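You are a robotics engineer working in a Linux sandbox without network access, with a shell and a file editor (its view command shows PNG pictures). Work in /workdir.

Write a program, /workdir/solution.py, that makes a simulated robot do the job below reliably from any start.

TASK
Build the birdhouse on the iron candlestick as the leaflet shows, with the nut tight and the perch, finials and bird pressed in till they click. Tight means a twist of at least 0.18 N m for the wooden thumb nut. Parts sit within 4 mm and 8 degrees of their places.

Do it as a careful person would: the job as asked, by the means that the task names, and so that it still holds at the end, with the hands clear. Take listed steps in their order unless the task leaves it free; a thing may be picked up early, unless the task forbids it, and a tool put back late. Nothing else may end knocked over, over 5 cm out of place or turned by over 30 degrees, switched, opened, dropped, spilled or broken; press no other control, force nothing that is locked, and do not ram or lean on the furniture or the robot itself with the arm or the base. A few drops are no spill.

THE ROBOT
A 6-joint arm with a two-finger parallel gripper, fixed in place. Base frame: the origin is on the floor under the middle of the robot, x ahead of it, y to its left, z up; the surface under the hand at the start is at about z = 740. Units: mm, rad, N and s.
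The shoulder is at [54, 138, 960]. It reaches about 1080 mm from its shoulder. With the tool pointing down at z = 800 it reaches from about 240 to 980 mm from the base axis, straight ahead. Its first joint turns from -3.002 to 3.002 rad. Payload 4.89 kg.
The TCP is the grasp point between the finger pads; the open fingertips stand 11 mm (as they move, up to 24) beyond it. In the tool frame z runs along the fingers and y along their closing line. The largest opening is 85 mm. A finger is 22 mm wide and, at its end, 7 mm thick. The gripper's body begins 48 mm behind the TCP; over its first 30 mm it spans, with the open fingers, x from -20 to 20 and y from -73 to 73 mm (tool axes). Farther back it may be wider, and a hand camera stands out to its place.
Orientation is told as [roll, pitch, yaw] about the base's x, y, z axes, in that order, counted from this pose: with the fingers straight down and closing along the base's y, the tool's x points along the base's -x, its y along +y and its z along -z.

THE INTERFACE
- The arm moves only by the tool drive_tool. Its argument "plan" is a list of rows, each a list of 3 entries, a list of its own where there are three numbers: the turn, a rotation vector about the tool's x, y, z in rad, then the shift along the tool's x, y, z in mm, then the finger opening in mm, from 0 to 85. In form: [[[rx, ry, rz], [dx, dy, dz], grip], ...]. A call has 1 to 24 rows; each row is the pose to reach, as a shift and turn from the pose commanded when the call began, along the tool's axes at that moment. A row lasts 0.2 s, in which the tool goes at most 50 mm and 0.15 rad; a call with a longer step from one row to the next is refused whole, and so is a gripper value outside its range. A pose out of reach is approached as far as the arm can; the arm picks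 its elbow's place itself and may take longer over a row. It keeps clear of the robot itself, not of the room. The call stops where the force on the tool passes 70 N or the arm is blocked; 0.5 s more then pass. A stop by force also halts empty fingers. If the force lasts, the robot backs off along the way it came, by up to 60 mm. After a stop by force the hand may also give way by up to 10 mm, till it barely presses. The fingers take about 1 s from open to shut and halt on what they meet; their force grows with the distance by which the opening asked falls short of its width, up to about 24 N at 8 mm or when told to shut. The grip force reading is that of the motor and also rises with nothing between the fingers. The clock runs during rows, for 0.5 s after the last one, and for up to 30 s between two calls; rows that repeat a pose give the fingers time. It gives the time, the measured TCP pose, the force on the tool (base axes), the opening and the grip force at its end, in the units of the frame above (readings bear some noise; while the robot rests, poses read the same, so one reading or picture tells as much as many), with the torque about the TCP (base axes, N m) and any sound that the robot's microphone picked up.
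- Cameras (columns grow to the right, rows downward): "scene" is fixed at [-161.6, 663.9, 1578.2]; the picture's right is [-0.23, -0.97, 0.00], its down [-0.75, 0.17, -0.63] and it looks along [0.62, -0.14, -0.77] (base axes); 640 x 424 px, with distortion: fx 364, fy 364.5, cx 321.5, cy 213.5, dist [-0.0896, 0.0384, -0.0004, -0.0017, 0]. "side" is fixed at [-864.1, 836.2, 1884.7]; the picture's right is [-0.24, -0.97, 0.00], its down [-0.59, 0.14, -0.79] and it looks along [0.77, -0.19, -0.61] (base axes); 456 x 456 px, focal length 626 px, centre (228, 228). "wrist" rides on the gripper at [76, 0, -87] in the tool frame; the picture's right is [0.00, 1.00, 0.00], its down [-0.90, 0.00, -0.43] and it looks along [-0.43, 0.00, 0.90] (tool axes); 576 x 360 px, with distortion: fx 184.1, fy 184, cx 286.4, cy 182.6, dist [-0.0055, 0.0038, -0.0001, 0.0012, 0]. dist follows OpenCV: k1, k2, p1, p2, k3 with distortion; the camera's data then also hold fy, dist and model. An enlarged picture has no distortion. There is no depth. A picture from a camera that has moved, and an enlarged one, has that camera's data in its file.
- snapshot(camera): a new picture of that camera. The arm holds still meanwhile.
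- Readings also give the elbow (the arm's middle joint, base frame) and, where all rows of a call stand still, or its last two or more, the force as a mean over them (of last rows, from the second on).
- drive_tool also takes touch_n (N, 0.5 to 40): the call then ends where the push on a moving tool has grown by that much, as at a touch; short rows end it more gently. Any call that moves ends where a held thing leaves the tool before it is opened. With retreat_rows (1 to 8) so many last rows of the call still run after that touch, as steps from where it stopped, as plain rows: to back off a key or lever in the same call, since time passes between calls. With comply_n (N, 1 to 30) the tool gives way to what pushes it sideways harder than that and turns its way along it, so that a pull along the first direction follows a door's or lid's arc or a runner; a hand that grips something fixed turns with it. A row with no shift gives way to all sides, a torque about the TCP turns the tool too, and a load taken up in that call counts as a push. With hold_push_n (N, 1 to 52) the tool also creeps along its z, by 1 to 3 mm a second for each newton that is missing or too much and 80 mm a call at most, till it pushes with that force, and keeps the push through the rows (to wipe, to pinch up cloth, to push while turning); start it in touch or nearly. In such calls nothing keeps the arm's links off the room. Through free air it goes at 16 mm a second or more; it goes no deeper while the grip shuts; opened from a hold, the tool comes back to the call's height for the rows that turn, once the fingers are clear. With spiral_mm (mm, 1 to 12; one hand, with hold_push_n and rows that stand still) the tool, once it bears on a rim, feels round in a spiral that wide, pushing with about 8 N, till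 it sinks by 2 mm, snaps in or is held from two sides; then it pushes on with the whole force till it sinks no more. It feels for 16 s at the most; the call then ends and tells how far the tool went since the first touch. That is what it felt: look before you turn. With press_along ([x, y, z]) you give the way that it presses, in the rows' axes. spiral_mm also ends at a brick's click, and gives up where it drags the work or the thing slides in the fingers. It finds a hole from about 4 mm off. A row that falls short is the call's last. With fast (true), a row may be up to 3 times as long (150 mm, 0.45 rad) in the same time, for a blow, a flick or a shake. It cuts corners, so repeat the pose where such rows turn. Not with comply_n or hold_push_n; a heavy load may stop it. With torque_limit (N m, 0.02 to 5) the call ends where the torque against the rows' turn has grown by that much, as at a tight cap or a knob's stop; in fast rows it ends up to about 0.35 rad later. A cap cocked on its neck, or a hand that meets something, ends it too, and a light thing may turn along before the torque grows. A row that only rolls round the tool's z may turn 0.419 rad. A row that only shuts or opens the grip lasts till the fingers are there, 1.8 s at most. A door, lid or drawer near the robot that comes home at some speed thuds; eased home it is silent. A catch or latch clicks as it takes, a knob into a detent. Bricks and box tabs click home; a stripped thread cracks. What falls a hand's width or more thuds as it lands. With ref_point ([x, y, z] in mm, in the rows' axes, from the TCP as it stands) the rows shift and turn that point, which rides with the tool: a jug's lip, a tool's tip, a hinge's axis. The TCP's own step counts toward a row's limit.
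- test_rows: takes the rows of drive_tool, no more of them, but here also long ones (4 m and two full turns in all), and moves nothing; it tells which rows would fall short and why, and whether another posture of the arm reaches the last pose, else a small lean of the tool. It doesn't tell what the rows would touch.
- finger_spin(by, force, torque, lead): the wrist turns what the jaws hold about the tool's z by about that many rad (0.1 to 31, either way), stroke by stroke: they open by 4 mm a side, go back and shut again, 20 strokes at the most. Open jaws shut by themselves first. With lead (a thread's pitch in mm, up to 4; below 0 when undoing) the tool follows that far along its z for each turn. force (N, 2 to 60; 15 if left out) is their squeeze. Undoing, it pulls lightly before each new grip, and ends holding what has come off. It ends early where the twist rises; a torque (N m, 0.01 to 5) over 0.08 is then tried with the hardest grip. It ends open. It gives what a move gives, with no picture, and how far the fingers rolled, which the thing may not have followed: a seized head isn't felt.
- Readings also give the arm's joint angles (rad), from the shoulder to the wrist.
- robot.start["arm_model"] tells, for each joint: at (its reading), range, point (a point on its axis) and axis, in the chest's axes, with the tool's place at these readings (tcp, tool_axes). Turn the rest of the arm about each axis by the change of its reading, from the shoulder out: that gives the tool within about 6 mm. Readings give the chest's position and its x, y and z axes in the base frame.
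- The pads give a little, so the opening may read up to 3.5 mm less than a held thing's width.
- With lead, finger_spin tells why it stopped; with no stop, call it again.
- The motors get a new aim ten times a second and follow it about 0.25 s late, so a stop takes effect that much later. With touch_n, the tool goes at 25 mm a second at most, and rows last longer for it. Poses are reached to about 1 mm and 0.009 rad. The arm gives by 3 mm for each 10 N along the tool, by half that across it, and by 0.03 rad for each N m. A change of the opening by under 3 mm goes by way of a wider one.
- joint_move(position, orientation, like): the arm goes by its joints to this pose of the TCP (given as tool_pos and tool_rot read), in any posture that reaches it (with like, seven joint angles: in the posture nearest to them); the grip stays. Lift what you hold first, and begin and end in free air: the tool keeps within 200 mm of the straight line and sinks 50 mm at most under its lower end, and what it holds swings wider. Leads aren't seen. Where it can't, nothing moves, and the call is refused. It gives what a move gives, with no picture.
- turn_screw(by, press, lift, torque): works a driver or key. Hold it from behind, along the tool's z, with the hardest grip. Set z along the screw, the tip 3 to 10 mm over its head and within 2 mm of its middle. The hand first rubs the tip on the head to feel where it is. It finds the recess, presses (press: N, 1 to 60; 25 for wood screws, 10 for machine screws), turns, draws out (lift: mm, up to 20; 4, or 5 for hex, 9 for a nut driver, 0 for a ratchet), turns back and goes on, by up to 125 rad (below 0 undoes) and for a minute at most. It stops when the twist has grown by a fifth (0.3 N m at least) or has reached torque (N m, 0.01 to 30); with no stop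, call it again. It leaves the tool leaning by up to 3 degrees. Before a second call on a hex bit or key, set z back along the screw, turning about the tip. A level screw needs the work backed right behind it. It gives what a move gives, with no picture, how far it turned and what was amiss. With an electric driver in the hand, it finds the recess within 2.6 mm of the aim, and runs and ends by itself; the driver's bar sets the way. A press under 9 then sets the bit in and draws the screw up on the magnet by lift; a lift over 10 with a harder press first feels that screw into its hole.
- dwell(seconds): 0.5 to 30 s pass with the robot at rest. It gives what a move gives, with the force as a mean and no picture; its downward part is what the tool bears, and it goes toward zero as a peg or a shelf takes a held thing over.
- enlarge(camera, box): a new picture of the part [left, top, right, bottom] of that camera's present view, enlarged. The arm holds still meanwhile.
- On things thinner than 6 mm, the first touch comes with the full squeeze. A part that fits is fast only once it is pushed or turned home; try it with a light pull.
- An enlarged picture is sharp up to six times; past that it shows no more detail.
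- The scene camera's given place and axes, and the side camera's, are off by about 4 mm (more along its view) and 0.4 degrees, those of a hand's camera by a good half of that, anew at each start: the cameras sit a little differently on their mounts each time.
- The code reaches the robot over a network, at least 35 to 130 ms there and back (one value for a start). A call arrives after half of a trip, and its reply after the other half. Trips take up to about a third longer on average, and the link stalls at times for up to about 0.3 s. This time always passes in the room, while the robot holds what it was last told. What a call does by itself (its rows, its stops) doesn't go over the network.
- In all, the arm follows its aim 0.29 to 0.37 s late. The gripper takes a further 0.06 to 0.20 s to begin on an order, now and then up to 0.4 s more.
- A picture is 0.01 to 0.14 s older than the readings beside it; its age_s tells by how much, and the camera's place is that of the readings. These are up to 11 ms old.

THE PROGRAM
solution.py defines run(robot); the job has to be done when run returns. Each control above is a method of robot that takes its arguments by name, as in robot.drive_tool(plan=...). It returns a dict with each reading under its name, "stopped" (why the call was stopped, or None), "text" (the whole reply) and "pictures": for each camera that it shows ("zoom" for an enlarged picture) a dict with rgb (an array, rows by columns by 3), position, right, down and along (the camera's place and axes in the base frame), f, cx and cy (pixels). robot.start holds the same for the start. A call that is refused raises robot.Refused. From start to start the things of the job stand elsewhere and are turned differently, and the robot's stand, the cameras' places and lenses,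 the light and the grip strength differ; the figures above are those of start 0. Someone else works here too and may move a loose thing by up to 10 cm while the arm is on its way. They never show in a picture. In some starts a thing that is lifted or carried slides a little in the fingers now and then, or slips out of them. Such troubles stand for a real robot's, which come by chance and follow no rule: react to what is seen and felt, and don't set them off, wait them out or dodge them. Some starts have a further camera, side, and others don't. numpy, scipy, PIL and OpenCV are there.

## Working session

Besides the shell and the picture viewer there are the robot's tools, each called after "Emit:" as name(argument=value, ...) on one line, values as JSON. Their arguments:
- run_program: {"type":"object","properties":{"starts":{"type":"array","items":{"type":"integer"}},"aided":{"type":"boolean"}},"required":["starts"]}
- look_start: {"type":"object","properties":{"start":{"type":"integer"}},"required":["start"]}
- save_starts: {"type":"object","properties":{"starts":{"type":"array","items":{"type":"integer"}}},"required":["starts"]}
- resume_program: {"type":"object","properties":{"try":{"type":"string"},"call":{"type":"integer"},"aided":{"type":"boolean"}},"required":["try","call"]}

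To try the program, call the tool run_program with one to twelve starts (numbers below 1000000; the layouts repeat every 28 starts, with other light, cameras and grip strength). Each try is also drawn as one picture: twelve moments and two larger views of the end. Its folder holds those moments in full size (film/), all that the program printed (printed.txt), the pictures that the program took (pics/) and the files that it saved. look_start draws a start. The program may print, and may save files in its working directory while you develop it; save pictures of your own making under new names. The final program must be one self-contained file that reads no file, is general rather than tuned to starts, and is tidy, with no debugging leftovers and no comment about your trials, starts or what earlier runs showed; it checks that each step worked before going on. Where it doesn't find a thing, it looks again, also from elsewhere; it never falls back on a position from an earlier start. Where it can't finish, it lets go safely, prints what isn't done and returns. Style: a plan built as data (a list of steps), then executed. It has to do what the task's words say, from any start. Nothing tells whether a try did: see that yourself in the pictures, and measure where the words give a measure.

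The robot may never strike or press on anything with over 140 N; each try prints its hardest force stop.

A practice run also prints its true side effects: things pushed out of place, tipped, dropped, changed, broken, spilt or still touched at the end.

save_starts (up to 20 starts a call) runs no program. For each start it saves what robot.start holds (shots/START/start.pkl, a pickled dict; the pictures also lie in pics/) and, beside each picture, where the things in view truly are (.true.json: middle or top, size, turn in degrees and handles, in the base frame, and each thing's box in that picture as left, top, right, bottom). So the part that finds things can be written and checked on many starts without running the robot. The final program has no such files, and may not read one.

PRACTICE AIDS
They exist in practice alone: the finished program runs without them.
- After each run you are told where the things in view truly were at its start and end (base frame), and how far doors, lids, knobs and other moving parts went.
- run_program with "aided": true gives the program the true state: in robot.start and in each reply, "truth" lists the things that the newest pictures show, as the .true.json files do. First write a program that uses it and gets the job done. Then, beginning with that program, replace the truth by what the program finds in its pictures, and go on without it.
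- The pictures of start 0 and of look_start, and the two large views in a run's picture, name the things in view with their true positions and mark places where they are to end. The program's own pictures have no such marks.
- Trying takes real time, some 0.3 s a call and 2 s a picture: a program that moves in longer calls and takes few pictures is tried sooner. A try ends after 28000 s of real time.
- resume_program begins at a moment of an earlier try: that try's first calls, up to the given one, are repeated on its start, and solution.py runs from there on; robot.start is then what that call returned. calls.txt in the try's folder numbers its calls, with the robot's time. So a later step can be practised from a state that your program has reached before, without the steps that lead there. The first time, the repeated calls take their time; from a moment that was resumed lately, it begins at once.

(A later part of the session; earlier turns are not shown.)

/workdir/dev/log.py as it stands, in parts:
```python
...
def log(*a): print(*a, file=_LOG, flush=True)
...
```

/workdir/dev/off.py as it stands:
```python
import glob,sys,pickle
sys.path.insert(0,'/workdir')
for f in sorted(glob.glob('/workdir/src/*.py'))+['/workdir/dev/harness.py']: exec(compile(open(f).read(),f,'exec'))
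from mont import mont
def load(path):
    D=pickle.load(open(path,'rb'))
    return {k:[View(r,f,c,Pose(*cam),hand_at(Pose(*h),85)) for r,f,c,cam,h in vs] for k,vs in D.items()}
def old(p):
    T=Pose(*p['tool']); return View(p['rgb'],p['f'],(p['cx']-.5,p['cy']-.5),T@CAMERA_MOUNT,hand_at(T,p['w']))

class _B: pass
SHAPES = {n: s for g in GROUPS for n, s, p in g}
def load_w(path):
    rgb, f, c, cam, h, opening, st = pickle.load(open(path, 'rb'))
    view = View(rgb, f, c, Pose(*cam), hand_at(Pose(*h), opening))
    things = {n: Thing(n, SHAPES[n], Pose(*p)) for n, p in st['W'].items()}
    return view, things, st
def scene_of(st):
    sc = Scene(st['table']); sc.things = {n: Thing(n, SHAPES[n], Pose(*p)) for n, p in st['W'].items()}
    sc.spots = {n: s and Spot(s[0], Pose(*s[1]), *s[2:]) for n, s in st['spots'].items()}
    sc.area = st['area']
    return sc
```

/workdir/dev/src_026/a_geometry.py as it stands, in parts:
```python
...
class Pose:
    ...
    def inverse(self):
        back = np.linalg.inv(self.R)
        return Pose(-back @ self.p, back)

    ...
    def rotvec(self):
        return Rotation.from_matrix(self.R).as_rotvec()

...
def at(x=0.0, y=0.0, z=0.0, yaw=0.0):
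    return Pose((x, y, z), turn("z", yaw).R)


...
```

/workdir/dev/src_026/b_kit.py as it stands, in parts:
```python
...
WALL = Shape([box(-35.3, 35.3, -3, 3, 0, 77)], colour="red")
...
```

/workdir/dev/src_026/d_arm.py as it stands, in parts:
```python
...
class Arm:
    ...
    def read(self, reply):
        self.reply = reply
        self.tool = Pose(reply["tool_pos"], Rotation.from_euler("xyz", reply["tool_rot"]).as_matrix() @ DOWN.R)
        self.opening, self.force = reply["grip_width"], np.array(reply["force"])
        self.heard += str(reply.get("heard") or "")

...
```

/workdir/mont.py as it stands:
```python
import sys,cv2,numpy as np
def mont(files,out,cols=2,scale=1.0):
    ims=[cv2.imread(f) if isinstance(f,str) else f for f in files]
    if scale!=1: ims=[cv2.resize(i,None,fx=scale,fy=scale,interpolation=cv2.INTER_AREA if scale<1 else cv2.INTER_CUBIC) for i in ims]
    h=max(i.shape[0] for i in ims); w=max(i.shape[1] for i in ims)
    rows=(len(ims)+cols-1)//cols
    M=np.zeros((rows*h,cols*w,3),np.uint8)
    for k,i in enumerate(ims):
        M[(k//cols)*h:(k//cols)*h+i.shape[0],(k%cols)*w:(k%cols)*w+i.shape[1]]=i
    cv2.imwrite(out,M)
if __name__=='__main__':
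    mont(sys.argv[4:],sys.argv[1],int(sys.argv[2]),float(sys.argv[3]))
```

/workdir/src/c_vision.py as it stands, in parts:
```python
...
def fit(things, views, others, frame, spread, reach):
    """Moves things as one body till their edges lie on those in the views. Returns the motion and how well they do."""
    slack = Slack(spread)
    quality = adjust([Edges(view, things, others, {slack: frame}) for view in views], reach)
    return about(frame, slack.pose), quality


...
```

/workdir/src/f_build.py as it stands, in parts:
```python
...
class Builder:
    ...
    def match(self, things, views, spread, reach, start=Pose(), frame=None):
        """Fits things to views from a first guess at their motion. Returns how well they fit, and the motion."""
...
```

```bash
cd /workdir; awk '/STEP 0/{f=1} /STEP 1 /{exit} f' runs/028_start56/log.txt | cut -c1-170 | sed 's/stopped in row.*force on the tool changed.*/TOUCH/' | grep -v "^    #.*drive [0-9]*  p.*F\[-\?[01]\.[0-9], -\?[01]\.[0-9], -\?[01]\.[0-9]\] w[0-9.]* *$"
```

```text
STEP 0 call 27
PICK floor -> candlestick cost 0.3 off 0 lean -0 w71 play 0 real 296
  v1 locate floor ok 0.75 0.75 | -0.2 0.0 0.1 / -0.0 0.0 0.0
    #34 t77.8 drive 4 {'touch_n': 6} p[280.2, 581.5, 762.2] F[0.1, 0.3, -0.2] w77.2   
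  v2 pick floor ok 0.85 | 0.3 0.2 0.1 / -0.1 -0.1 -0.0
    #37 t80.9 drive 1  p[280.2, 581.8, 762.6] F[-1.3, -0.1, 2.1] w71.1   
  v4 examine floor ok 0.83 | -0.1 -0.4 -0.0 / -0.1 -0.2 0.0
  snug 0.82 of 0.00
    #44 t90.5 drive 5  p[280.3, 582.4, 915.8] F[0.4, -0.7, -0.6] w28.5 stopped in row 5: the held thing left the tool; the commande  
  !! travel Trouble the floor slipped out
RECOVER floor 280.9 582.5 905.6 / -0.2 -0.7 61.1
  v8 pin_down floor ok 0.61 0.53 0.43 0.25 | -0.2 0.0 0.4 / -0.0 0.0 0.0
  v12 settle floor ok 0.61 | -0.0 0.0 -0.3 / -0.0 -0.2 -0.0
  v16 pin_down tray ok 0.61 0.61 | 0.1 -0.3 0.4 / 0.0 0.0 -0.2
  v20 pin_down gable rack ok 0.70 0.70 | 0.1 -0.6 0.6 / 0.0 -0.1 0.0
RECOVERED found floor at [296. 586. 754.] up [-0.  0.  1.] in None
PICK floor -> candlestick cost 0.1 off 0 lean 0 w71 play 0 real 407
  v21 locate floor ok 0.70 0.70 | 0.1 -0.0 0.0 / -0.0 -0.0 -0.1
    #77 t157.8 drive 4 {'touch_n': 6} p[276.2, 596.2, 762.9] F[0.6, -0.2, 0.5] w78.0   
  v22 pick floor ok 0.79 | 0.0 0.2 -0.1 / -0.1 -0.0 -0.0
    #82 t163.1 drive 3  p[275.8, 596.0, 773.7] F[0.0, 0.3, -2.0] w71.2   
  v24 examine floor ok 0.79 | -0.3 -0.4 0.1 / 0.4 0.0 0.3
  snug 0.79 of 0.82
    #88 t168.2 drive 5  p[275.9, 596.2, 916.7] F[-0.2, 0.2, -2.1] w71.2   
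  v25 locate candlestick ok 0.61 0.61 | -0.1 0.1 -0.0 / 0.0 -0.0 -0.1
    #93 t177.6 drive 2  p[453.5, 491.8, 872.0] F[0.0, 0.8, -2.5] w71.2   
  snug 0.87 of 0.79
  lined up for candlestick
    #97 t183.6 drive 24 {'touch_n': 5} p[456.1, 494.6, 853.5] F[3.6, 7.2, 4.7] w47.5 TOUCH
    #98 t184.3 drive 18 {'touch_n': 5} p[454.6, 493.1, 852.7] F[-1.6, -4.3, -3.6] w31.8 TOUCH
    #99 t185.6 drive 18 {'touch_n': 5} p[454.7, 493.2, 852.6] F[-1.7, -3.2, 1.8] w31.4 TOUCH
    #101 t188.4 drive 1  p[455.0, 494.8, 864.5] F[1.3, 5.0, 2.2] w24.6   
    #102 t189.8 drive 24 {'touch_n': 5} p[455.2, 494.8, 864.5] F[1.5, 2.7, 0.7] w24.6 TOUCH
    #103 t190.7 drive 1  p[455.5, 494.5, 864.6] F[1.5, 2.6, 2.1] w24.6   
    #104 t191.6 drive 1  p[452.8, 490.0, 865.2] F[0.5, 1.3, 3.7] w24.6   
    #105 t192.8 drive 24 {'touch_n': 5} p[452.8, 489.7, 865.0] F[0.8, 1.5, 0.0] w24.6 TOUCH
    #106 t193.7 drive 1  p[452.9, 489.7, 864.9] F[-1.1, -1.3, 2.2] w24.6   
    #107 t194.6 drive 1  p[453.7, 490.1, 865.2] F[0.2, -2.9, 1.4] w24.6   
    #108 t195.9 drive 24 {'touch_n': 5} p[454.0, 490.6, 865.2] F[0.3, -0.3, -0.3] w24.6 TOUCH
    #109 t196.8 drive 1  p[454.0, 490.9, 864.9] F[0.5, 0.2, 2.4] w24.6   
    #111 t199.0 drive 24 {'touch_n': 5} p[452.9, 492.3, 865.0] F[-0.2, -0.3, 0.7] w24.6 TOUCH
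    #112 t199.9 drive 1  p[452.2, 492.3, 864.9] F[0.1, -0.1, 2.4] w24.6   
  !! set Trouble the floor does not go in
  v27 examine floor FAIL 0.23 | 0.0 0.0 0.0 / 0.0 0.0 0.0
  v29 examine floor FAIL 0.16 0.27 0.26 0.25 0.23 | 0.0 0.0 0.0 / 0.0 0.0 0.0
  v31 examine floor FAIL 0.16 0.25 0.24 0.24 0.24 | 0.0 0.0 0.0 / 0.0 0.0 0.0
  !! examine Trouble the floor cannot be made out in the fingers
  v33 examine floor FAIL 0.17 0.25 0.25 0.25 0.24 | 0.0 0.0 0.0 / 0.0 -0.0 -0.0
  v35 examine floor FAIL 0.20 0.26 0.25 0.25 0.25 | 0.0 0.0 0.0 / 0.0 -0.0 -0.0
    #139 t234.7 drive 2  p[452.9, 493.0, 1133.8] F[0.4, -0.2, -2.2] w24.6   
  v37 examine floor FAIL 0.18 0.29 0.28 0.28 0.27 | 0.0 0.0 0.0 / 0.0 -0.0 -0.0
  !! examine Trouble the floor cannot be made out in the fingers
    #146 t248.9 drive 14 {'touch_n': 4} p[315.5, 606.7, 768.0] F[-1.3, -0.5, 1.5] w24.4 TOUCH
RECOVER floor 315.0 606.5 758.1 / -0.3 -0.1 -58.6
  v41 pin_down floor ok 0.68 0.66 0.47 | 0.0 0.1 -0.0 / 0.1 0.0 0.0
  v45 settle floor ok 0.69 | -0.0 -0.0 -0.1 / 0.1 0.0 -0.0
  v49 pin_down tray ok 0.62 0.62 | 0.1 0.3 0.1 / -0.0 0.0 0.2
  v53 pin_down candlestick FAIL 0.19 0.27 | 0.0 0.0 0.0 / -0.0 0.0 0.0
  v57 pin_down gable rack ok 0.70 0.70 | 0.2 0.1 0.4 / 0.1 -0.0 -0.0
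RECOVERED found floor at [280. 585. 754.] up [ 0. -0.  1.] in None
PICK floor -> candlestick cost 0.3 off 0 lean 0 w71 play 0 real 639
  v58 locate floor ok 0.72 0.72 | 0.2 -0.2 0.1 / -0.1 -0.0 -0.0
    #182 t326.4 drive 5 {'touch_n': 6} p[298.4, 596.4, 762.6] F[-0.2, 0.4, 0.1] w77.3   
  v59 pick floor ok 0.80 | -0.3 0.2 -0.2 / -0.1 0.1 -0.0
  v61 examine floor ok 0.86 | -0.2 -0.4 0.1 / 0.2 -0.1 0.1
  snug 0.85 of 0.79
  v62 locate candlestick FAIL 0.28 0.35 | 0.0 0.0 0.0 / -0.0 0.0 0.0
  v63 locate candlestick FAIL 0.28 0.35 | 0.0 0.0 0.0 / -0.0 0.0 0.0
  v64 search candlestick ok 0.68 0.71 0.71 0.68 0.68 | -0.7 -9.2 -0.1 / 0.0 0.1 90.2
    #199 t354.5 drive 8  p[448.1, 483.5, 917.3] F[-0.4, 0.9, -2.2] w71.0   
  snug 0.80 of 0.85
  lined up for candlestick
    #204 t363.4 drive 24 {'touch_n': 5} p[447.9, 483.7, 837.9] F[0.8, -0.7, 1.3] w71.0 TOUCH
  left -0.2 -0.2 0.5 / -0.1 -0.0 -0.1
  v65 check floor ok 0.74 0.74 | -0.4 -0.1 0.5 / -0.3 0.0 -0.1
  check True 0.8 0.3
```

View /workdir/runs/028_start56/film.png

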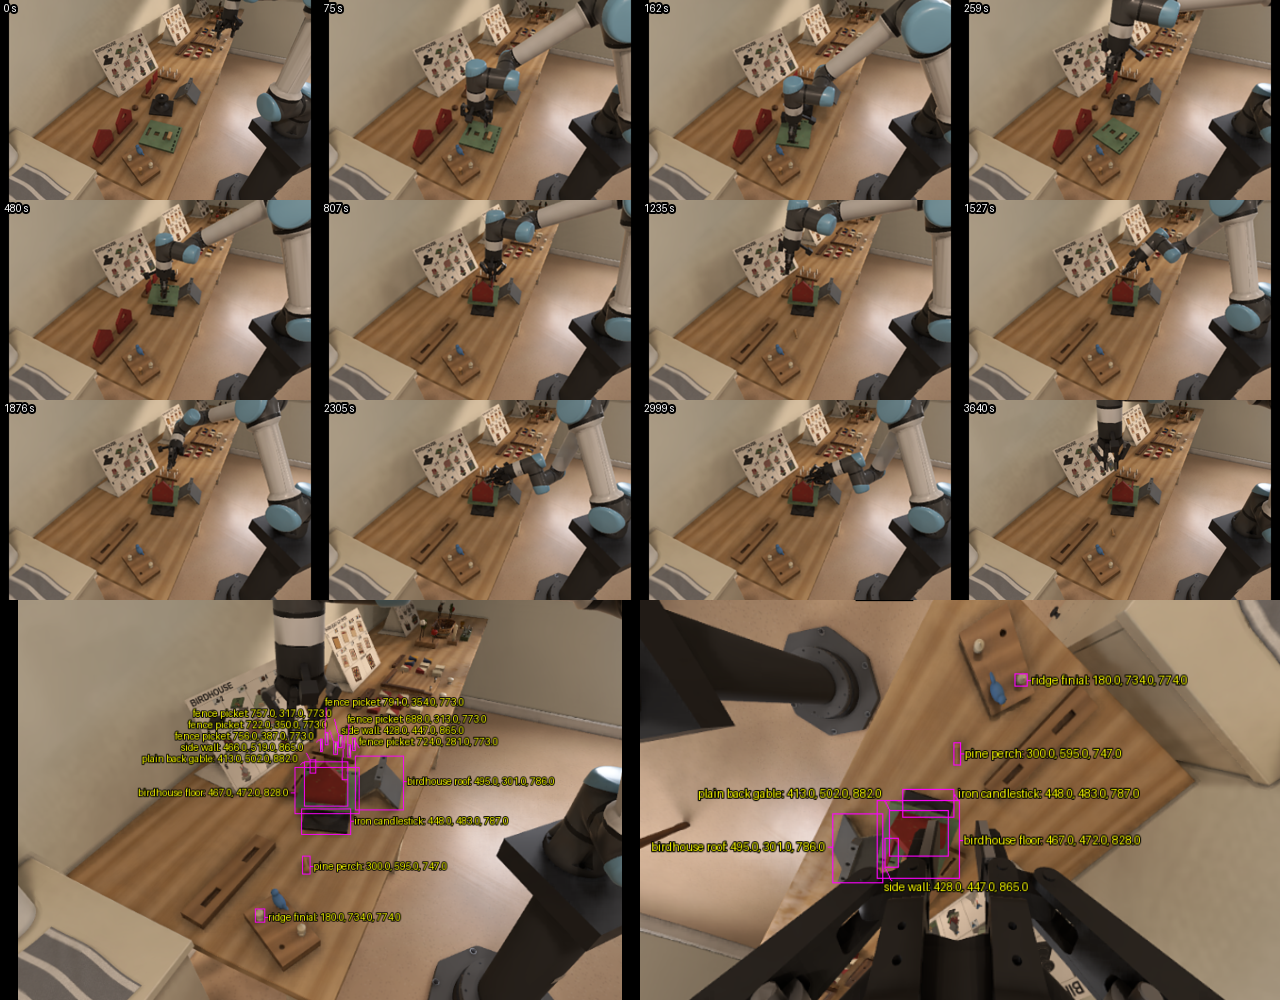

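```bash
cd /workdir && cat > dev/lg.sh <<'E'
#!/bin/bash
# lg.sh run from to : the log between two calls, without uneventful moves
awk -v a=$2 -v b=$3 'match($0,/^ *#[0-9]+/){n=substr($1,2)+0} n>=a && n<=b' /workdir/runs/$1/log.txt | sed 's/stopped in row.*force on the tool changed.*/TOUCH/' | cut -c1-170 | if [ -z "$4" ]; then grep -v "^    #.*drive [0-9]*  p.*F\[-\?[01]\.[0-9], -\?[01]\.[0-9], -\?[01]\.[0-9]\] w[0-9.]* *$"; else cat; fi
E
chmod +x dev/lg.sh; dev/lg.sh 028_start56 395 520
```

```text
  snug 0.61 of 0.74
  v102 refine candlestick FAIL 0.45 | 0.0 0.0 0.0 / -0.0 0.0 0.0
  lined up for floor
    #403 t806.8 drive 24 {'touch_n': 5} p[427.5, 447.3, 950.8] F[-0.5, 1.0, 0.1] w5.9   
    #404 t812.2 drive 24 {'touch_n': 5} p[427.8, 446.7, 907.6] F[0.8, 0.3, 0.3] w5.9 TOUCH
  left 0.5 0.1 0.3 / 0.3 -0.2 0.1
  v103 check wall 2 ok 0.98 0.98 | -0.7 1.5 -0.1 / -0.2 -0.3 -2.0
  check True 1.9 2.1
STEP 6 call 408
PICK perch -> front gable cost 1.8 off 30 lean 0 w16 play 0 real 1342
  v104 locate tray ok 0.70 0.70 | -0.2 0.0 -0.1 / 0.0 0.0 0.2
    #416 t830.2 drive 4 {'touch_n': 6} p[100.7, 702.7, 809.8] F[0.7, 0.8, 0.6] w31.6   
  v105 pick perch ok 0.70 | 0.3 0.0 -0.0 / 0.1 0.0 0.0
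  v107 examine perch ok 0.60 | -0.2 0.5 -0.1 / 0.8 0.2 0.4
  snug 0.65 of 0.74
  v108 locate candlestick ok 0.44 0.44 | -0.4 -0.6 -0.1 / 0.1 -0.1 0.3
  snug 0.64 of 0.65
  v109 refine candlestick FAIL 0.46 | 0.0 0.0 0.0 / 0.0 0.0 0.0
  v110 refine front gable FAIL 0.09 | 0.0 0.0 0.0 / 0.0 -0.0 0.0
  lined up for front gable
    #443 t867.2 drive 13 {'touch_n': 5} p[532.8, 432.7, 874.5] F[0.2, -0.5, -0.1] w15.5   
  left -0.3 -0.2 2.7 / -0.0 0.0 -0.1
  !! click Trouble the perch does not click
  v112 examine perch FAIL 0.49 | 0.0 0.0 0.0 / 0.0 -0.0 0.0
  v114 examine perch ok 0.64 | 0.7 -0.4 0.4 / -0.3 -0.5 -0.0
  snug 0.71 of 0.65
  v115 locate candlestick ok 0.43 0.43 | 0.5 0.2 -0.2 / 0.1 -0.0 -0.2
  snug 0.65 of 0.71
  v116 refine candlestick FAIL 0.46 | 0.0 0.0 0.0 / 0.0 0.0 -0.0
  v117 refine front gable FAIL 0.12 | 0.0 0.0 0.0 / 0.0 -0.0 0.0
  lined up for front gable
    #494 t935.5 drive 13 {'touch_n': 5} p[532.0, 432.1, 873.3] F[-0.4, -1.2, 0.5] w15.5   
  left 0.3 0.8 2.7 / -0.1 0.2 0.0
  !! click Trouble the perch does not click
  v119 examine perch ok 0.53 | 0.1 0.0 0.2 / 0.1 -0.2 0.1
  snug 0.64 of 0.71
```

```bash
cd /workdir && dev/lg.sh 028_start56 245 402 | cut -c1-130
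```

```text
    #249 t410.7 drive 4 {'touch_n': 4} p[448.0, 483.7, 858.6] F[0.6, -0.4, 0.6] w33.5 TOUCH
    #250 t479.9 finge 0 {'by': 31, 'force': 15, 'torque': 0.25, 'lead': 1.25} p[448.0, 483.6, 855.2] F[0.6, -0.3, -0.1] w49.9   
    #251 t545.5 finge 0 {'by': 31, 'force': 15, 'torque': 0.25, 'lead': 1.25} p[448.3, 483.6, 853.0] F[0.3, -0.1, -0.2] w49.2   
    #252 t581.4 finge 0 {'by': 31, 'force': 15, 'torque': 0.25, 'lead': 1.25} p[448.2, 483.4, 853.1] F[-0.2, 0.3, -0.1] w50.0 the 
  v75 check nut ok 0.85 0.85 | -0.3 0.4 -0.3 / 0.0 0.0 0.0
  check True 0.6 0.0
STEP 2 call 256
PICK back gable -> floor cost 0.9 off 0 lean -0 w12 play 0 real 1032
  v76 locate gable rack ok 0.64 0.64 | -0.2 0.4 -0.1 / -0.1 0.0 0.1
    #262 t595.3 drive 4 {'touch_n': 6} p[270.7, 823.0, 880.9] F[-0.4, -0.4, -0.1] w28.0   
  v77 pick back gable ok 0.74 | -0.1 0.2 -0.2 / -0.0 -0.1 0.0
  v79 examine back gable ok 0.21 0.81 0.80 0.80 0.80 | 5.9 0.2 -6.3 / 0.2 -2.9 0.3
  snug 0.87 of 0.92
  v80 locate candlestick ok 0.83 0.83 | -0.3 0.1 -0.0 / 0.0 -0.0 0.1
  snug 0.92 of 0.87
  v81 refine candlestick ok 0.83 | -0.2 0.1 -0.2 / 0.0 -0.0 -0.0
  lined up for floor
    #285 t627.9 drive 19 {'touch_n': 5} p[410.6, 502.4, 954.7] F[0.0, 0.5, 0.4] w12.0 TOUCH
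  left -0.4 0.2 0.8 / 0.1 -0.1 -0.3
  v82 check back gable ok 0.92 0.92 | -0.5 -0.0 0.0 / -0.1 -0.0 -0.6
  check True 0.5 0.6
STEP 3 call 289
PICK front gable -> floor cost 1.0 off 0 lean 0 w12 play 0 real 1086
  v83 locate gable rack ok 0.75 0.75 | -0.2 0.2 -0.2 / -0.0 0.0 -0.1
    #296 t643.4 drive 5 {'touch_n': 6} p[364.6, 714.4, 880.2] F[-0.4, 0.3, 0.5] w27.9   
  v84 pick front gable ok 0.80 | 0.3 -0.5 -0.2 / -0.2 0.1 0.0
  v86 examine front gable ok 0.31 0.60 0.60 0.60 0.60 | -0.4 0.3 -6.2 / 0.2 -0.2 0.5
  snug 0.64 of 0.87
  v87 locate candlestick ok 0.60 0.59 | 0.2 -0.2 0.3 / -0.1 -0.0 0.3
  snug 0.86 of 0.64
  v88 refine candlestick FAIL 0.50 | 0.0 0.0 0.0 / -0.0 0.0 0.0
  lined up for floor
    #320 t676.2 drive 19 {'touch_n': 5} p[483.7, 463.7, 953.0] F[-0.4, 0.7, 0.1] w11.9 TOUCH
  left -0.2 0.6 -0.6 / -0.0 0.0 0.1
  v89 check front gable ok 0.93 0.93 | 0.0 0.1 -0.3 / 0.3 0.1 -0.2
  check True 0.3 0.3
STEP 4 call 324
PICK wall 1 -> floor cost 0.9 off 0 lean -0 w6 play 0 real 1143
  v90 locate wall rack ok 0.66 0.66 | -0.2 -0.6 -0.1 / -0.0 0.0 0.1
    #330 t690.4 drive 4 {'touch_n': 6} p[606.0, 516.0, 826.5] F[0.2, -0.7, -0.6] w22.0   
  v91 pick wall 1 ok 0.81 | 0.2 1.1 -0.0 / 0.8 -0.1 -0.1
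  v93 examine wall 1 ok 0.63 | 0.6 1.7 0.5 / 0.4 -0.2 2.6
  snug 0.60 of 0.64
  v94 locate candlestick ok 0.61 0.61 | 0.2 -0.0 -0.2 / 0.0 0.0 -0.3
  snug 0.57 of 0.60
  v95 refine candlestick ok 0.59 | 0.2 0.1 0.1 / -0.0 0.0 0.0
  lined up for floor
    #352 t720.0 drive 24 {'touch_n': 5} p[466.1, 518.2, 963.7] F[0.2, 0.4, 0.7] w6.0 TOUCH
    #353 t724.0 drive 24 {'touch_n': 5} p[466.6, 518.2, 936.5] F[-0.2, -0.3, -0.6] w6.0 TOUCH
    #354 t725.7 drive 24 {'touch_n': 5} p[466.4, 518.3, 934.1] F[0.3, 1.2, -1.2] w6.0 TOUCH
    #355 t727.5 drive 24 {'touch_n': 5} p[466.5, 518.2, 931.8] F[0.4, 1.1, -1.5] w6.0 TOUCH
    #356 t729.4 drive 24 {'touch_n': 5} p[466.7, 518.2, 929.1] F[0.4, 0.8, -1.4] w6.0 TOUCH
    #357 t730.9 drive 22 {'touch_n': 5} p[466.4, 518.2, 928.4] F[0.0, 1.7, -1.0] w6.0 TOUCH
    #358 t732.7 drive 22 {'touch_n': 5} p[466.6, 518.2, 926.0] F[0.3, 0.8, -1.5] w6.0 TOUCH
    #359 t734.7 drive 20 {'touch_n': 5} p[466.6, 518.3, 923.2] F[0.3, 1.0, -1.0] w6.0 TOUCH
    #360 t736.4 drive 18 {'touch_n': 5} p[466.5, 518.3, 921.4] F[0.7, 0.9, -1.0] w6.0 TOUCH
    #361 t738.1 drive 16 {'touch_n': 5} p[466.3, 517.6, 920.5] F[1.4, 2.1, -1.2] w6.0 TOUCH
    #362 t739.5 drive 15 {'touch_n': 5} p[466.3, 518.0, 919.4] F[-0.9, -0.1, -1.4] w6.0 TOUCH
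    #363 t741.0 drive 14 {'touch_n': 5} p[466.4, 518.0, 918.4] F[-0.4, 1.0, -0.8] w6.0 TOUCH
    #364 t742.7 drive 14 {'touch_n': 5} p[466.4, 517.8, 917.5] F[0.2, 2.5, -1.3] w6.0 TOUCH
    #365 t744.4 drive 13 {'touch_n': 5} p[466.7, 518.2, 915.3] F[0.1, 0.9, -3.2] w6.0 TOUCH
    #366 t746.0 drive 11 {'touch_n': 5} p[466.6, 517.9, 914.9] F[-0.1, 3.0, -0.9] w6.0 TOUCH
    #369 t755.9 drive 24 {'touch_n': 5} p[466.7, 518.4, 950.0] F[-0.3, -0.2, 0.1] w6.0   
    #370 t761.1 drive 24 {'touch_n': 5} p[466.5, 519.0, 907.9] F[-0.1, 0.0, 0.7] w6.0 TOUCH
  left -0.3 0.9 0.1 / -0.3 0.1 -0.2
  v96 check wall 1 ok 0.74 0.73 | 0.0 0.2 -0.1 / 0.1 -0.4 0.0
  check True 0.3 0.4
STEP 5 call 374
PICK wall 2 -> floor cost 0.9 off 0 lean -0 w6 play 0 real 1273
  v97 locate wall rack ok 0.73 0.73 | 0.1 0.1 0.1 / -0.0 -0.0 0.1
    #381 t776.4 drive 4 {'touch_n': 6} p[688.0, 447.2, 826.4] F[-0.2, -0.1, -0.2] w22.1   
  v98 pick wall 2 ok 0.86 | -0.3 0.5 -0.1 / -0.1 0.1 -0.1
  v100 examine wall 2 ok 0.69 | 0.9 1.7 0.4 / 0.5 -0.3 2.2
  snug 0.74 of 0.60
  v101 locate candlestick ok 0.49 0.49 | -0.5 -0.0 0.1 / -0.1 0.0 -0.2
  snug 0.61 of 0.74
  v102 refine candlestick FAIL 0.45 | 0.0 0.0 0.0 / -0.0 0.0 0.0
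  lined up for floor
```

```bash
cd /workdir && python3 mont.py /tmp/m.png 2 0.8 runs/028_start56/v09[23]_* runs/028_start56/v09[56]_* ; for k in "wall" "gable" "picket" "floor" "roof" "perch" "finial" "bird" "nut"; do echo "== $k"; grep -h "examine.*$k.* ok" runs/02[458]_start*/log.txt | sed 's/.*| //; s/\///' | python3 -c "
import sys,numpy as np
a=np.array([[float(x) for x in l.split()] for l in sys.stdin]); np.set_printoptions(precision=1,suppress=True)
print(len(a),'med',np.median(abs(a),0),'p90',np.percentile(abs(a),90,0),'p97',np.percentile(abs(a),97,0))"; done; grep "examine wall" runs/028_start*/log.txt | cut -c1-130
```

```text
== wall
57 med [0.5 0.8 0.6 0.3 0.2 0.7] p90 [1.1 1.7 1.9 1.4 0.6 2. ] p97 [1.9 2.5 3.7 1.6 1.5 2.1]
== gable
75 med [0.5 0.5 0.5 0.3 0.1 0.2] p90 [0.9 1.4 1.  0.8 0.4 0.4] p97 [1.3 3.  6.2 1.6 0.6 0.9]
== picket
116 med [0.5 0.2 0.9 0.2 0.6 0.4] p90 [1.1 0.5 2.2 0.5 1.5 0.9] p97 [1.5 0.6 2.9 0.7 2.1 1.5]
== floor
33 med [0.3 0.4 0.1 0.1 0.2 0.1] p90 [0.7 0.7 0.3 0.4 0.3 0.2] p97 [1.  0.7 2.5 0.7 1.2 0.3]
== roof
27 med [0.2 0.2 0.4 0.1 0.1 0.1] p90 [0.3 0.8 1.5 0.5 0.2 0.2] p97 [0.8 2.9 3.4 2.2 0.3 1.7]
== perch
70 med [0.2 0.1 0.4 0.2 0.3 0. ] p90 [0.9 0.6 1.5 0.8 1.4 0.4] p97 [1.1 0.7 4.2 1.1 1.9 0.7]
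== finial
41 med [0.1 0.1 0.4 0.3 0.2 0.1] p90 [0.5 0.4 1.  0.7 0.6 0.2] p97 [0.9 0.5 1.2 1.1 1.3 0.4]
== bird
38 med [0.3 0.2 0.3 0.3 0.7 0.2] p90 [ 1.1  1.3  0.8 11.4  2.3  0.6] p97 [ 1.3  1.6  1.2 18.4  2.6  0.9]
== nut
26 med [0.2 0.2 0.5 0.3 0.3 0.1] p90 [0.5 0.5 0.9 1.1 0.9 0.2] p97 [0.6 0.6 1.8 1.5 1.1 0.4]
runs/028_start30/log.txt:  v31 examine wall 1 ok 0.74 | -0.6 1.1 0.0 / 0.9 -0.1 -0.3
runs/028_start30/log.txt:  v38 examine wall 2 ok 0.67 0.73 | -0.2 1.2 0.4 / 1.0 -0.6 -0.3
runs/028_start31/log.txt:  v34 examine wall 2 ok 0.75 | 0.1 1.5 0.4 / 1.3 -0.4 -0.3
runs/028_start31/log.txt:  v41 examine wall 1 ok 0.77 | -0.8 1.7 0.7 / 1.4 0.1 -0.1
runs/028_start32/log.txt:  v31 examine wall 2 ok 0.67 | -0.4 -1.4 -0.1 / -0.3 -0.3 2.0
runs/028_start32/log.txt:  v38 examine wall 1 ok 0.58 0.67 0.65 | -0.2 -0.9 0.7 / -1.5 1.2 -2.0
runs/028_start33/log.txt:  v31 examine wall 1 ok 0.73 | -0.9 0.7 0.3 / 0.5 0.5 0.6
runs/028_start33/log.txt:  v38 examine wall 2 ok 0.84 | -0.9 -1.0 -0.4 / -0.6 0.6 0.6
runs/028_start35/log.txt:  v34 examine wall 1 ok 0.69 | 0.0 0.3 0.6 / -0.3 0.6 1.5
runs/028_start35/log.txt:  v41 examine wall 2 ok 0.72 | 0.2 0.8 -0.2 / 0.7 0.0 -0.3
runs/028_start38/log.txt:  v33 examine wall 1 ok 0.79 | 0.2 1.3 0.2 / 0.4 -0.1 1.3
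runs/028_start38/log.txt:  v40 examine wall 2 ok 0.76 | 0.7 1.4 -0.1 / 0.4 -0.3 1.7
runs/028_start39/log.txt:  v34 examine wall 1 ok 0.78 | -0.6 1.7 1.0 / 1.2 0.1 0.2
runs/028_start39/log.txt:  v37 examine wall 1 ok 0.55 0.69 0.69 0.68 0.66 | 0.5 -2.8 -0.0 / -2.3 -0.4 0.2
runs/028_start39/log.txt:  v44 examine wall 2 ok 0.68 | -0.1 1.8 1.2 / 1.4 -0.2 -0.1
runs/028_start40/log.txt:  v71 examine wall 1 ok 0.70 | 0.5 0.0 1.7 / 0.2 0.1 -0.4
runs/028_start40/log.txt:  v74 examine wall 1 ok 0.39 0.78 0.78 0.77 0.77 | -0.2 1.7 -8.1 / 1.2 -0.6 0.3
runs/028_start40/log.txt:  v81 examine wall 2 ok 0.73 | 0.5 0.1 1.2 / 0.2 0.1 -0.3
runs/028_start41/log.txt:  v38 examine wall 2 ok 0.81 | -0.3 -0.9 -0.1 / -0.6 0.1 0.1
runs/028_start41/log.txt:  v45 examine wall 1 ok 0.81 | -0.1 -0.5 -0.2 / -0.3 -0.1 0.2
runs/028_start56/log.txt:  v93 examine wall 1 ok 0.63 | 0.6 1.7 0.5 / 0.4 -0.2 2.6
runs/028_start56/log.txt:  v100 examine wall 2 ok 0.69 | 0.9 1.7 0.4 / 0.5 -0.3 2.2
```

View /tmp/m.png

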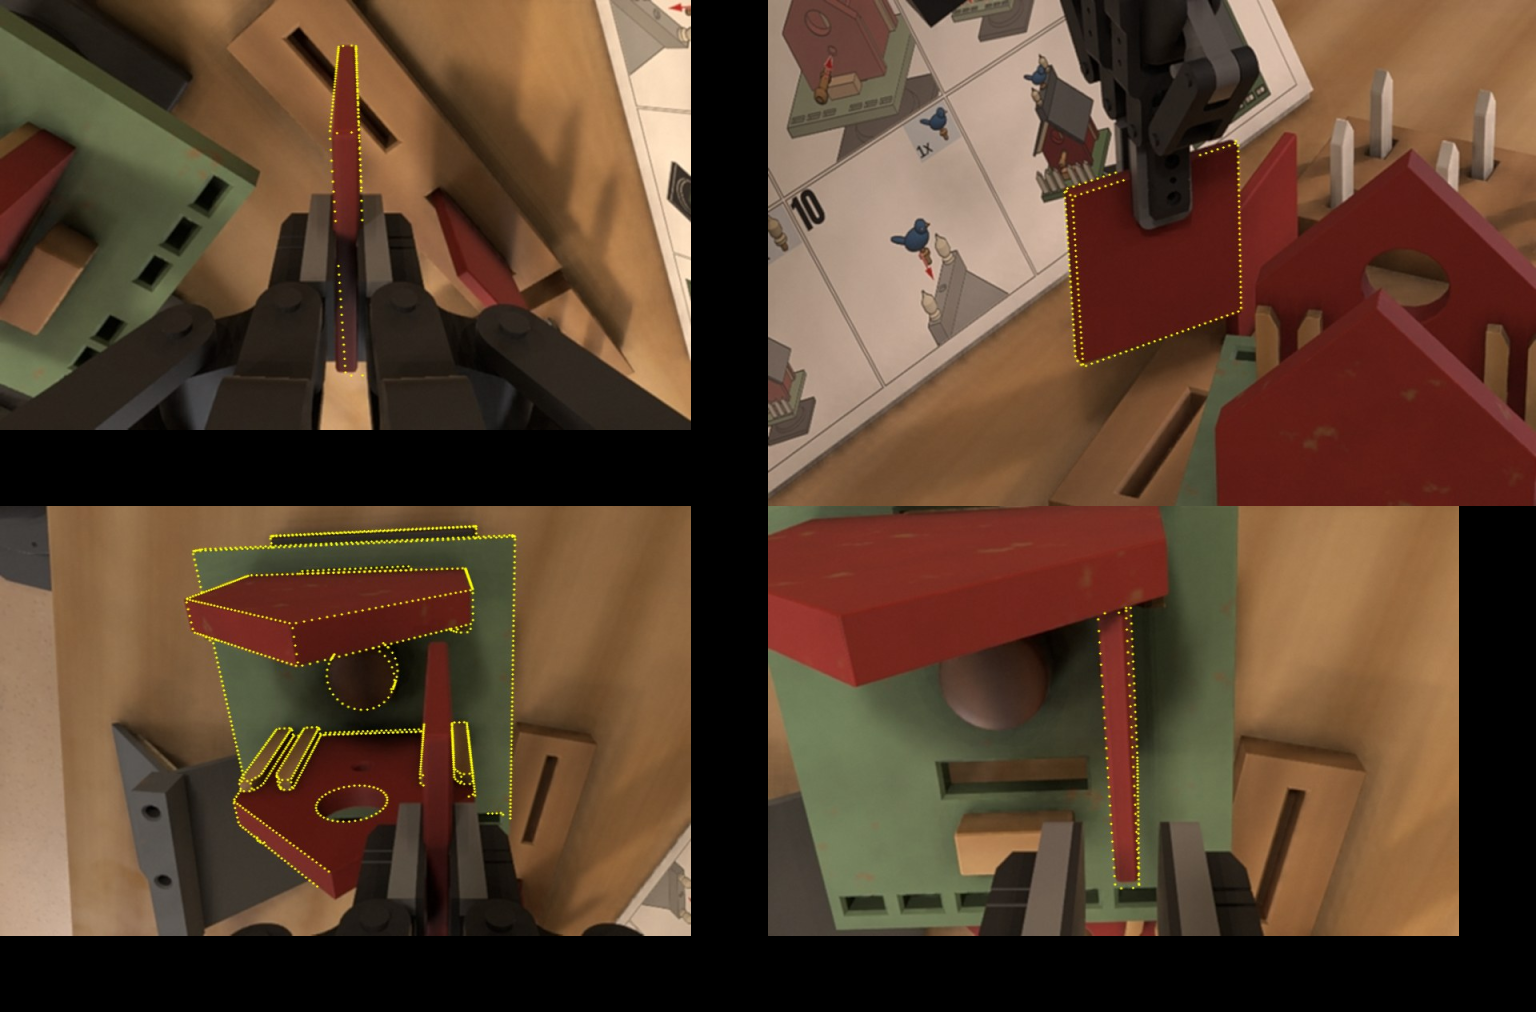

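```bash
cd /workdir && cat dev/q22.py; cat > dev/c4.py <<'E'
exec(open('/workdir/dev/off.py').read())
import re,os
rows=collections.defaultdict(list)
for d in sorted(glob.glob('runs/028_*/')):
    for p in sorted(glob.glob(d+'s0*.pkl'))[1:]:
        n=int(p[-8:-4])
        if n>520 and '56' in d: continue
        if not os.path.exists(d+f'w{n-1:04d}.pkl'): continue
        far,things,st=load_w(p); near,_,_=load_w(d+f'w{n-1:04d}.pkl')
        if not st['held'] or st['grasp'][3]: continue
        part=things[st['held']]; others=[t for t in things.values() if t is not part]
        tool=near.hand.pose; frame=tool@at(z=15)
        rel=tool.inverse()@part.pose
        if min(abs(abs(rel.R[1]).max()-1),1)>1e-6: continue   # only first looks after a pick
        out=[]
        for spread in (4,1,4,1.5,8,3),(4,.003,4,.003,8,.003):
            m,q=fit([part],[near,far],others,frame,spread,3)
            e=frame.inverse()@m@frame
            out+= [q,*e.p,*np.degrees(e.rotvec())]
        rows[part.name.split()[0] if 'gable' not in part.name else 'gable'].append(out)
        if out[0]-out[7]>0.12 or part.shape is WALL: print(d[5:-1],n,part.name,np.round(out[:7],2),np.round(out[7:],2))
for k,a in rows.items():
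    a=np.array(a); print(k,len(a),'free',np.percentile(a[:,0],[5,25,50]),'tied',np.percentile(a[:,7],[5,25,50]))
E
python3 dev/c4.py
```

```text
exec(open('dev/off.py').read())
# re-run examine's matching on stored pictures: run, scene-picture call
def builder(st):
    b=Builder.__new__(Builder); b.scene=scene_of(st); b.lost=None; b.held=b.scene.things[st['held']]; return b
ims=[]
for arg in sys.argv[1:]:
    run,call=arg.split(':'); t0=_time.time()
    far,_,st=load_w(f'runs/{run}/s{int(call):04d}.pkl'); near,_,_=load_w(f'runs/{run}/w{int(call):04d}.pkl')if _os.path.exists(f'runs/{run}/w{int(call):04d}.pkl') else load_w(f'runs/{run}/w{int(call)-1:04d}.pkl')
    b=builder(st); part=b.held; frame=near.hand.pose@at(z=15); spread=(4,1,4,1.5,8,3)
    first=b.match([part],[near,far],spread,3,frame=frame)
    slides=[about(frame,at(x,0,z)@turn('y',a)) for x,z,a in grid(range(-12,13,3),range(-9,22,3),range(-90,91,2))]
    slides=Hunt([part],[near,far],b.obstacles(),b.scene.table).among(slides)
    others=sorted([b.match([part],[near,far],spread,4,s,frame) for s in slides],key=lambda m:-m[0])
    print(arg,part.name,'first %.2f'%first[0],'t%.0f'%(_time.time()-t0),[('%.2f'%s,frame.inverse()@m@frame) for s,m in others[:2]])
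    p=part.moved(others[0][1]); ims+=[cv2.resize(overlay(v,[p],s=1),(480,300)) for v in (near,far)]
cv2.imwrite('pics/m.jpg',np.vstack([np.hstack(ims[i:i+2]) for i in range(0,len(ims),2)]))
028_start30 182 wall 1 [ 0.74  0.71  0.05 -0.01 -0.9  -0.08  0.26] [ 0.73  0.7   0.   -1.25  0.    0.2   0.  ]
028_start30 218 wall 2 [ 0.67  0.77  0.08 -0.34 -1.02 -0.5   0.24] [ 0.51  0.75  0.   -0.16 -0.   -0.22  0.  ]
028_start31 42 floor [ 0.88  0.36  0.69 -0.12 -0.1   0.19 -0.05] [ 0.71  0.38  0.    0.51  0.   -0.16 -0.  ]
028_start31 197 wall 2 [ 0.75  0.34  0.01 -0.42 -1.3  -0.38  0.35] [ 0.6   0.3  -0.   -0.26 -0.   -0.08 -0.  ]
028_start31 232 wall 1 [ 0.77  0.77  0.13 -0.63 -1.39  0.06  0.14] [ 0.71  0.79 -0.   -0.54 -0.    0.2  -0.  ]
028_start32 175 wall 2 [ 0.67 -0.69  1.07  0.07 -0.27  0.27 -1.95] [ 0.35  0.55 -0.   -0.84 -0.   -1.23 -0.  ]
028_start32 208 wall 1 [ 0.58 -0.17  0.03 -0.19 -1.14 -0.35  0.29] [ 0.58 -0.16 -0.    0.02 -0.   -0.03 -0.  ]
028_start33 129 back gable [ 0.84  0.18 -0.05 -0.66  0.52  0.1   0.19] [ 0.72  0.7  -0.   -1.38  0.    0.11  0.  ]
028_start33 201 wall 1 [ 0.73  0.35  0.14 -0.24 -0.54  0.47 -0.64] [ 0.71  0.3  -0.   -0.28 -0.   -0.46 -0.  ]
028_start33 236 wall 2 [ 0.84 -0.23  0.28  0.38 -0.5  -0.62 -0.75] [ 0.68  0.   -0.   -0.5   0.   -0.42 -0.  ]
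028_start35 42 floor [ 0.79  0.4   0.34 -0.    0.42 -0.21 -0.18] [ 0.63  0.23 -0.    0.16  0.   -0.32 -0.  ]
028_start35 201 wall 1 [ 0.69 -0.68  0.7  -0.59  0.35  0.58 -1.46] [ 0.53  0.34  0.    0.17 -0.    0.26  0.  ]
028_start35 237 wall 2 [ 0.72 -0.17 -0.07  0.25 -0.73  0.    0.33] [ 0.68 -0.11 -0.   -0.21 -0.   -0.01 -0.  ]
028_start35 318 picket 6 [ 0.96  0.89 -0.08  0.25  0.15  0.25 -0.97] [ 0.79  0.91 -0.    0.34  0.    0.22 -0.  ]
028_start35 354 picket 3 [ 0.9   0.17  0.11 -0.2  -0.03  0.56  1.13] [ 0.76  0.08 -0.   -0.05  0.    0.96 -0.  ]
028_start38 42 floor [ 0.81 -0.33  0.67  0.18  0.41  0.2   0.11] [ 0.65 -0.22  0.    0.45  0.    0.05  0.  ]
028_start38 134 back gable [ 0.82 -0.04  0.16  4.11  0.46 -0.26  0.04] [ 0.66 -0.08 -0.    3.36  0.   -0.25 -0.  ]
028_start38 204 wall 1 [ 0.79 -0.08  0.79 -0.18 -0.44 -0.09 -1.3 ] [ 0.63  0.48 -0.   -1.55  0.   -0.57 -0.  ]
028_start38 240 wall 2 [ 0.76 -0.36  0.99  0.13 -0.38 -0.32 -1.72] [ 0.56  0.67 -0.   -0.69 -0.   -1.58 -0.  ]
028_start39 42 floor [ 0.82  0.03  0.6  -0.09  0.15  0.16 -0.05] [ 0.66  0.03  0.   -0.22 -0.    0.29 -0.  ]
028_start39 191 wall 1 [ 0.78  0.54  0.35 -1.   -1.16  0.06 -0.23] [ 0.63  0.6  -0.   -1.1   0.    0.   -0.  ]
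028_start39 240 wall 2 [ 0.68  0.35  0.22 -1.14 -1.39 -0.19  0.09] [ 0.51  0.37 -0.   -1.09  0.   -0.1  -0.  ]
028_start40 299 wall 1 [ 0.7  -0.59 -0.2  -1.65 -0.19  0.06  0.41] [ 0.67 -0.5  -0.   -1.69 -0.    0.05  0.  ]
028_start40 345 wall 2 [ 0.73 -0.63 -0.13 -1.16 -0.17  0.12  0.29] [ 0.72 -0.59 -0.   -1.2  -0.    0.12  0.  ]
028_start40 555 picket 5 [ 0.95  0.12  0.03 -0.01  0.05  0.83 -0.52] [ 0.82  0.22  0.   -0.15  0.    0.72 -0.  ]
028_start40 590 picket 3 [ 0.87 -0.12  0.2  -0.07 -0.2  -0.24 -0.38] [ 0.7   0.09  0.   -0.42 -0.   -0.34 -0.  ]
028_start41 114 back gable [ 0.78  0.65  0.18 -0.75  0.69 -0.1   0.38] [ 0.64  0.66 -0.   -0.79  0.    0.07 -0.  ]
028_start41 220 wall 2 [ 0.81 -0.09  0.21  0.07 -0.56 -0.14 -0.13] [ 0.76 -0.04  0.   -0.88 -0.   -0.24  0.  ]
028_start41 254 wall 1 [ 0.81 -0.14  0.17  0.22 -0.32  0.07 -0.17] [ 0.75 -0.13  0.   -0.43 -0.    0.04  0.  ]
028_start56 340 wall 1 [ 0.63 -0.36  1.23 -0.53 -0.42 -0.18 -2.62] [ 0.51 -0.42 -0.   -0.46 -0.   -0.14 -0.  ]
028_start56 390 wall 2 [ 0.69 -0.49  1.15 -0.43 -0.45 -0.34 -2.2 ] [ 0.54 -0.57  0.   -0.48 -0.   -0.16 -0.  ]
floor 14 free [0.79 0.8  0.83] tied [0.64 0.7  0.74]
gable 18 free [0.3  0.78 0.82] tied [0.28 0.67 0.75]
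wall 20 free [0.63 0.68 0.73] tied [0.51 0.54 0.63]
perch 3 free [0.68 0.72 0.77] tied [0.68 0.72 0.77]
picket 57 free [0.74 0.85 0.89] tied [0.68 0.8  0.86]
roof 9 free [0.72 0.74 0.76] tied [0.7  0.73 0.75]
finial 5 free [0.7  0.78 0.81] tied [0.7  0.76 0.8 ]
bird 9 free [0.8  0.82 0.86] tied [0.8  0.83 0.88]
nut 1 free [0.79 0.79 0.79] tied [0.78 0.78 0.78]
```

```bash
cd /workdir && for d in runs/028_* runs/025_* runs/024_* runs/02[0-3]_* runs/019_*; do echo -n "$(basename $d) "; awk '/^STEP [45] /{f=1;n=0;e=""} /^STEP [56] /{ if(g) printf " [%s n=%d]", ee, nn; } /^STEP 6 /{exit} f&&/examine wall.* ok/{ee=$(NF-5)" "$(NF-2)" "$NF} f&&/lined up for floor/{g=1;nn=0} g&&/touch_n.: 5/{nn++}' $d/log.txt; echo; done 2>/dev/null | head -50
```

```text
028_start30  [1.1 0.9 -0.3 n=2] [1.2 1.0 -0.3 n=2]
028_start31  [1.5 1.3 -0.3 n=2] [1.7 1.4 -0.1 n=2]
028_start32  [-1.4 -0.3 2.0 n=2] [-0.9 -1.5 -2.0 n=2]
028_start33  [0.7 0.5 0.6 n=2] [-1.0 -0.6 0.6 n=2]
028_start35  [0.3 -0.3 1.5 n=2] [0.8 0.7 -0.3 n=2]
028_start38  [1.3 0.4 1.3 n=2] [1.4 0.4 1.7 n=3]
028_start39  [-2.8 -2.3 0.2 n=2] [1.8 1.4 -0.1 n=2]
028_start40  [1.7 1.2 0.3 n=2] [0.1 0.2 -0.3 n=2]
028_start41  [-0.9 -0.6 0.1 n=2] [-0.5 -0.3 0.2 n=2]
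028_start56  [1.7 0.4 2.6 n=17] [1.7 0.5 2.2 n=2]
025_start1  [0.7 0.1 1.0 n=2]
025_start10  [0.1 0.2 -0.1 n=2]
025_start11  [-2.8 -1.6 -1.5 n=2]
025_start12  [0.6 0.1 0.8 n=2]
025_start13  [-0.6 0.1 -1.6 n=2]
025_start2  [-0.6 0.1 2.0 n=2]
025_start4  [-2.4 -1.6 0.7 n=2]
025_start5 
024_start0  [-1.2 -0.3 1.5 n=2] [-1.3 -0.2 1.9 n=3]
024_start10  [0.1 0.2 -0.0 n=2] [0.4 0.2 0.4 n=2]
024_start2  [-0.7 -0.0 -1.6 n=2] [-0.9 -0.1 -2.0 n=2]
024_start3  [-0.7 -0.6 -0.1 n=2] [-1.7 -0.7 2.0 n=2]
024_start4  [-0.5 -0.4 -0.3 n=2] [-0.3 -0.1 0.1 n=2]
024_start7 
024_start8  [-0.5 -0.1 1.0 n=2] [-0.7 -0.2 -0.5 n=2]
024_start9  [1.2 0.5 1.7 n=2] [1.3 0.5 1.6 n=2]
020_start2 
021_start2 
022_start3 
022_start5 
022_start6 
022_start7 
023_start0 
023_start2  [-0.6 0.0 -1.8 n=0] [-0.9 -0.2 -2.1 n=0]
023_start3 
023_start4 
023_start5  [0.7 0.3 0.8 n=0] [-0.9 -0.6 0.4 n=0]
023_start6  [0.8 0.7 -0.2 n=0] [-1.0 -0.3 -1.6 n=0]
023_start7  [1.0 0.1 -1.6 n=0] [2.2 1.4 -1.1 n=0]
023_start8 
019_start1  [ n=0] [ n=0]
019_start2  [ n=0] [ n=0]
019_start3  [ n=0] [ n=0]
019_start5 
019_start6 
019_start7 
019_start8 
019_start9 
```

```bash
cd /workdir && sed -i 's/(4,.003,4,.003,8,.003)/(4,1,4,1.5,8,.003)/; s/if not st\[.held.\] or st\[.grasp.\]\[3\]: continue/if not st["held"] or st["grasp"][1]>13: continue/' dev/c4.py && python3 dev/c4.py
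```

```text
028_start30 182 wall 1 [ 0.74  0.71  0.05 -0.01 -0.9  -0.08  0.26] [ 0.75  0.64  0.16  0.09 -0.86  0.06  0.  ]
028_start30 218 wall 2 [ 0.67  0.77  0.08 -0.34 -1.02 -0.5   0.24] [ 0.69  0.67  0.19 -0.26 -0.97 -0.38  0.  ]
028_start31 197 wall 2 [ 0.75  0.34  0.01 -0.42 -1.3  -0.38  0.35] [ 0.78  0.19  0.16 -0.31 -1.27 -0.21  0.  ]
028_start31 232 wall 1 [ 0.77  0.77  0.13 -0.63 -1.39  0.06  0.14] [ 0.78  0.74  0.18 -0.59 -1.37  0.11  0.  ]
028_start32 175 wall 2 [ 0.67 -0.69  1.07  0.07 -0.27  0.27 -1.95] [ 0.62  0.35  0.15 -0.39 -1.11 -0.2  -0.  ]
028_start32 208 wall 1 [ 0.58 -0.17  0.03 -0.19 -1.14 -0.35  0.29] [ 0.59 -0.28  0.14 -0.14 -1.02 -0.3   0.  ]
028_start33 201 wall 1 [ 0.73  0.35  0.14 -0.24 -0.54  0.47 -0.64] [ 0.74  0.31 -0.12 -0.54 -0.56 -0.38 -0.  ]
028_start33 236 wall 2 [ 0.84 -0.23  0.28  0.38 -0.5  -0.62 -0.75] [ 0.69 -0.54 -0.04  0.21 -1.12 -0.76  0.  ]
028_start35 201 wall 1 [ 0.69 -0.68  0.7  -0.59  0.35  0.58 -1.46] [ 0.67  0.35 -0.02 -0.23  0.88  0.9  -0.  ]
028_start35 237 wall 2 [ 0.72 -0.17 -0.07  0.25 -0.73  0.    0.33] [ 0.75 -0.09  0.04  0.31 -0.72  0.15  0.  ]
028_start38 204 wall 1 [ 0.79 -0.08  0.79 -0.18 -0.44 -0.09 -1.3 ] [ 0.62  0.36  0.31 -0.25 -1.03 -0.18  0.  ]
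028_start38 240 wall 2 [ 0.76 -0.36  0.99  0.13 -0.38 -0.32 -1.72] [ 0.53  0.29  0.29 -0.03 -1.02 -0.48  0.  ]
028_start39 191 wall 1 [ 0.78  0.54  0.35 -1.   -1.16  0.06 -0.23] [ 0.74  0.59  0.24 -1.13 -1.16 -0.01 -0.  ]
028_start39 240 wall 2 [ 0.68  0.35  0.22 -1.14 -1.39 -0.19  0.09] [ 0.68  0.33  0.26 -1.1  -1.38 -0.17  0.  ]
028_start40 299 wall 1 [ 0.7  -0.59 -0.2  -1.65 -0.19  0.06  0.41] [ 0.77 -0.45  0.03 -1.35 -0.33  0.13  0.  ]
028_start40 345 wall 2 [ 0.73 -0.63 -0.13 -1.16 -0.17  0.12  0.29] [ 0.75 -0.55  0.02 -0.94 -0.26  0.15  0.  ]
028_start40 555 picket 5 [ 0.95  0.12  0.03 -0.01  0.05  0.83 -0.52] [ 0.81  0.21  0.04 -0.12  0.01  0.71 -0.  ]
028_start41 220 wall 2 [ 0.81 -0.09  0.21  0.07 -0.56 -0.14 -0.13] [ 0.8  -0.08  0.16  0.07 -0.61 -0.17 -0.  ]
028_start41 254 wall 1 [ 0.81 -0.14  0.17  0.22 -0.32  0.07 -0.17] [ 0.84 -0.13  0.1   0.24 -0.41  0.04 -0.  ]
028_start56 340 wall 1 [ 0.63 -0.36  1.23 -0.53 -0.42 -0.18 -2.62] [ 0.51 -0.38 -0.07 -0.5   0.07 -0.13 -0.  ]
028_start56 390 wall 2 [ 0.69 -0.49  1.15 -0.43 -0.45 -0.34 -2.2 ] [ 0.55 -0.57 -0.01 -0.49 -0.17 -0.21 -0.  ]
gable 18 free [0.3  0.78 0.82] tied [0.3  0.78 0.83]
wall 20 free [0.63 0.68 0.73] tied [0.53 0.62 0.72]
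picket 54 free [0.77 0.85 0.89] tied [0.77 0.82 0.88]
```

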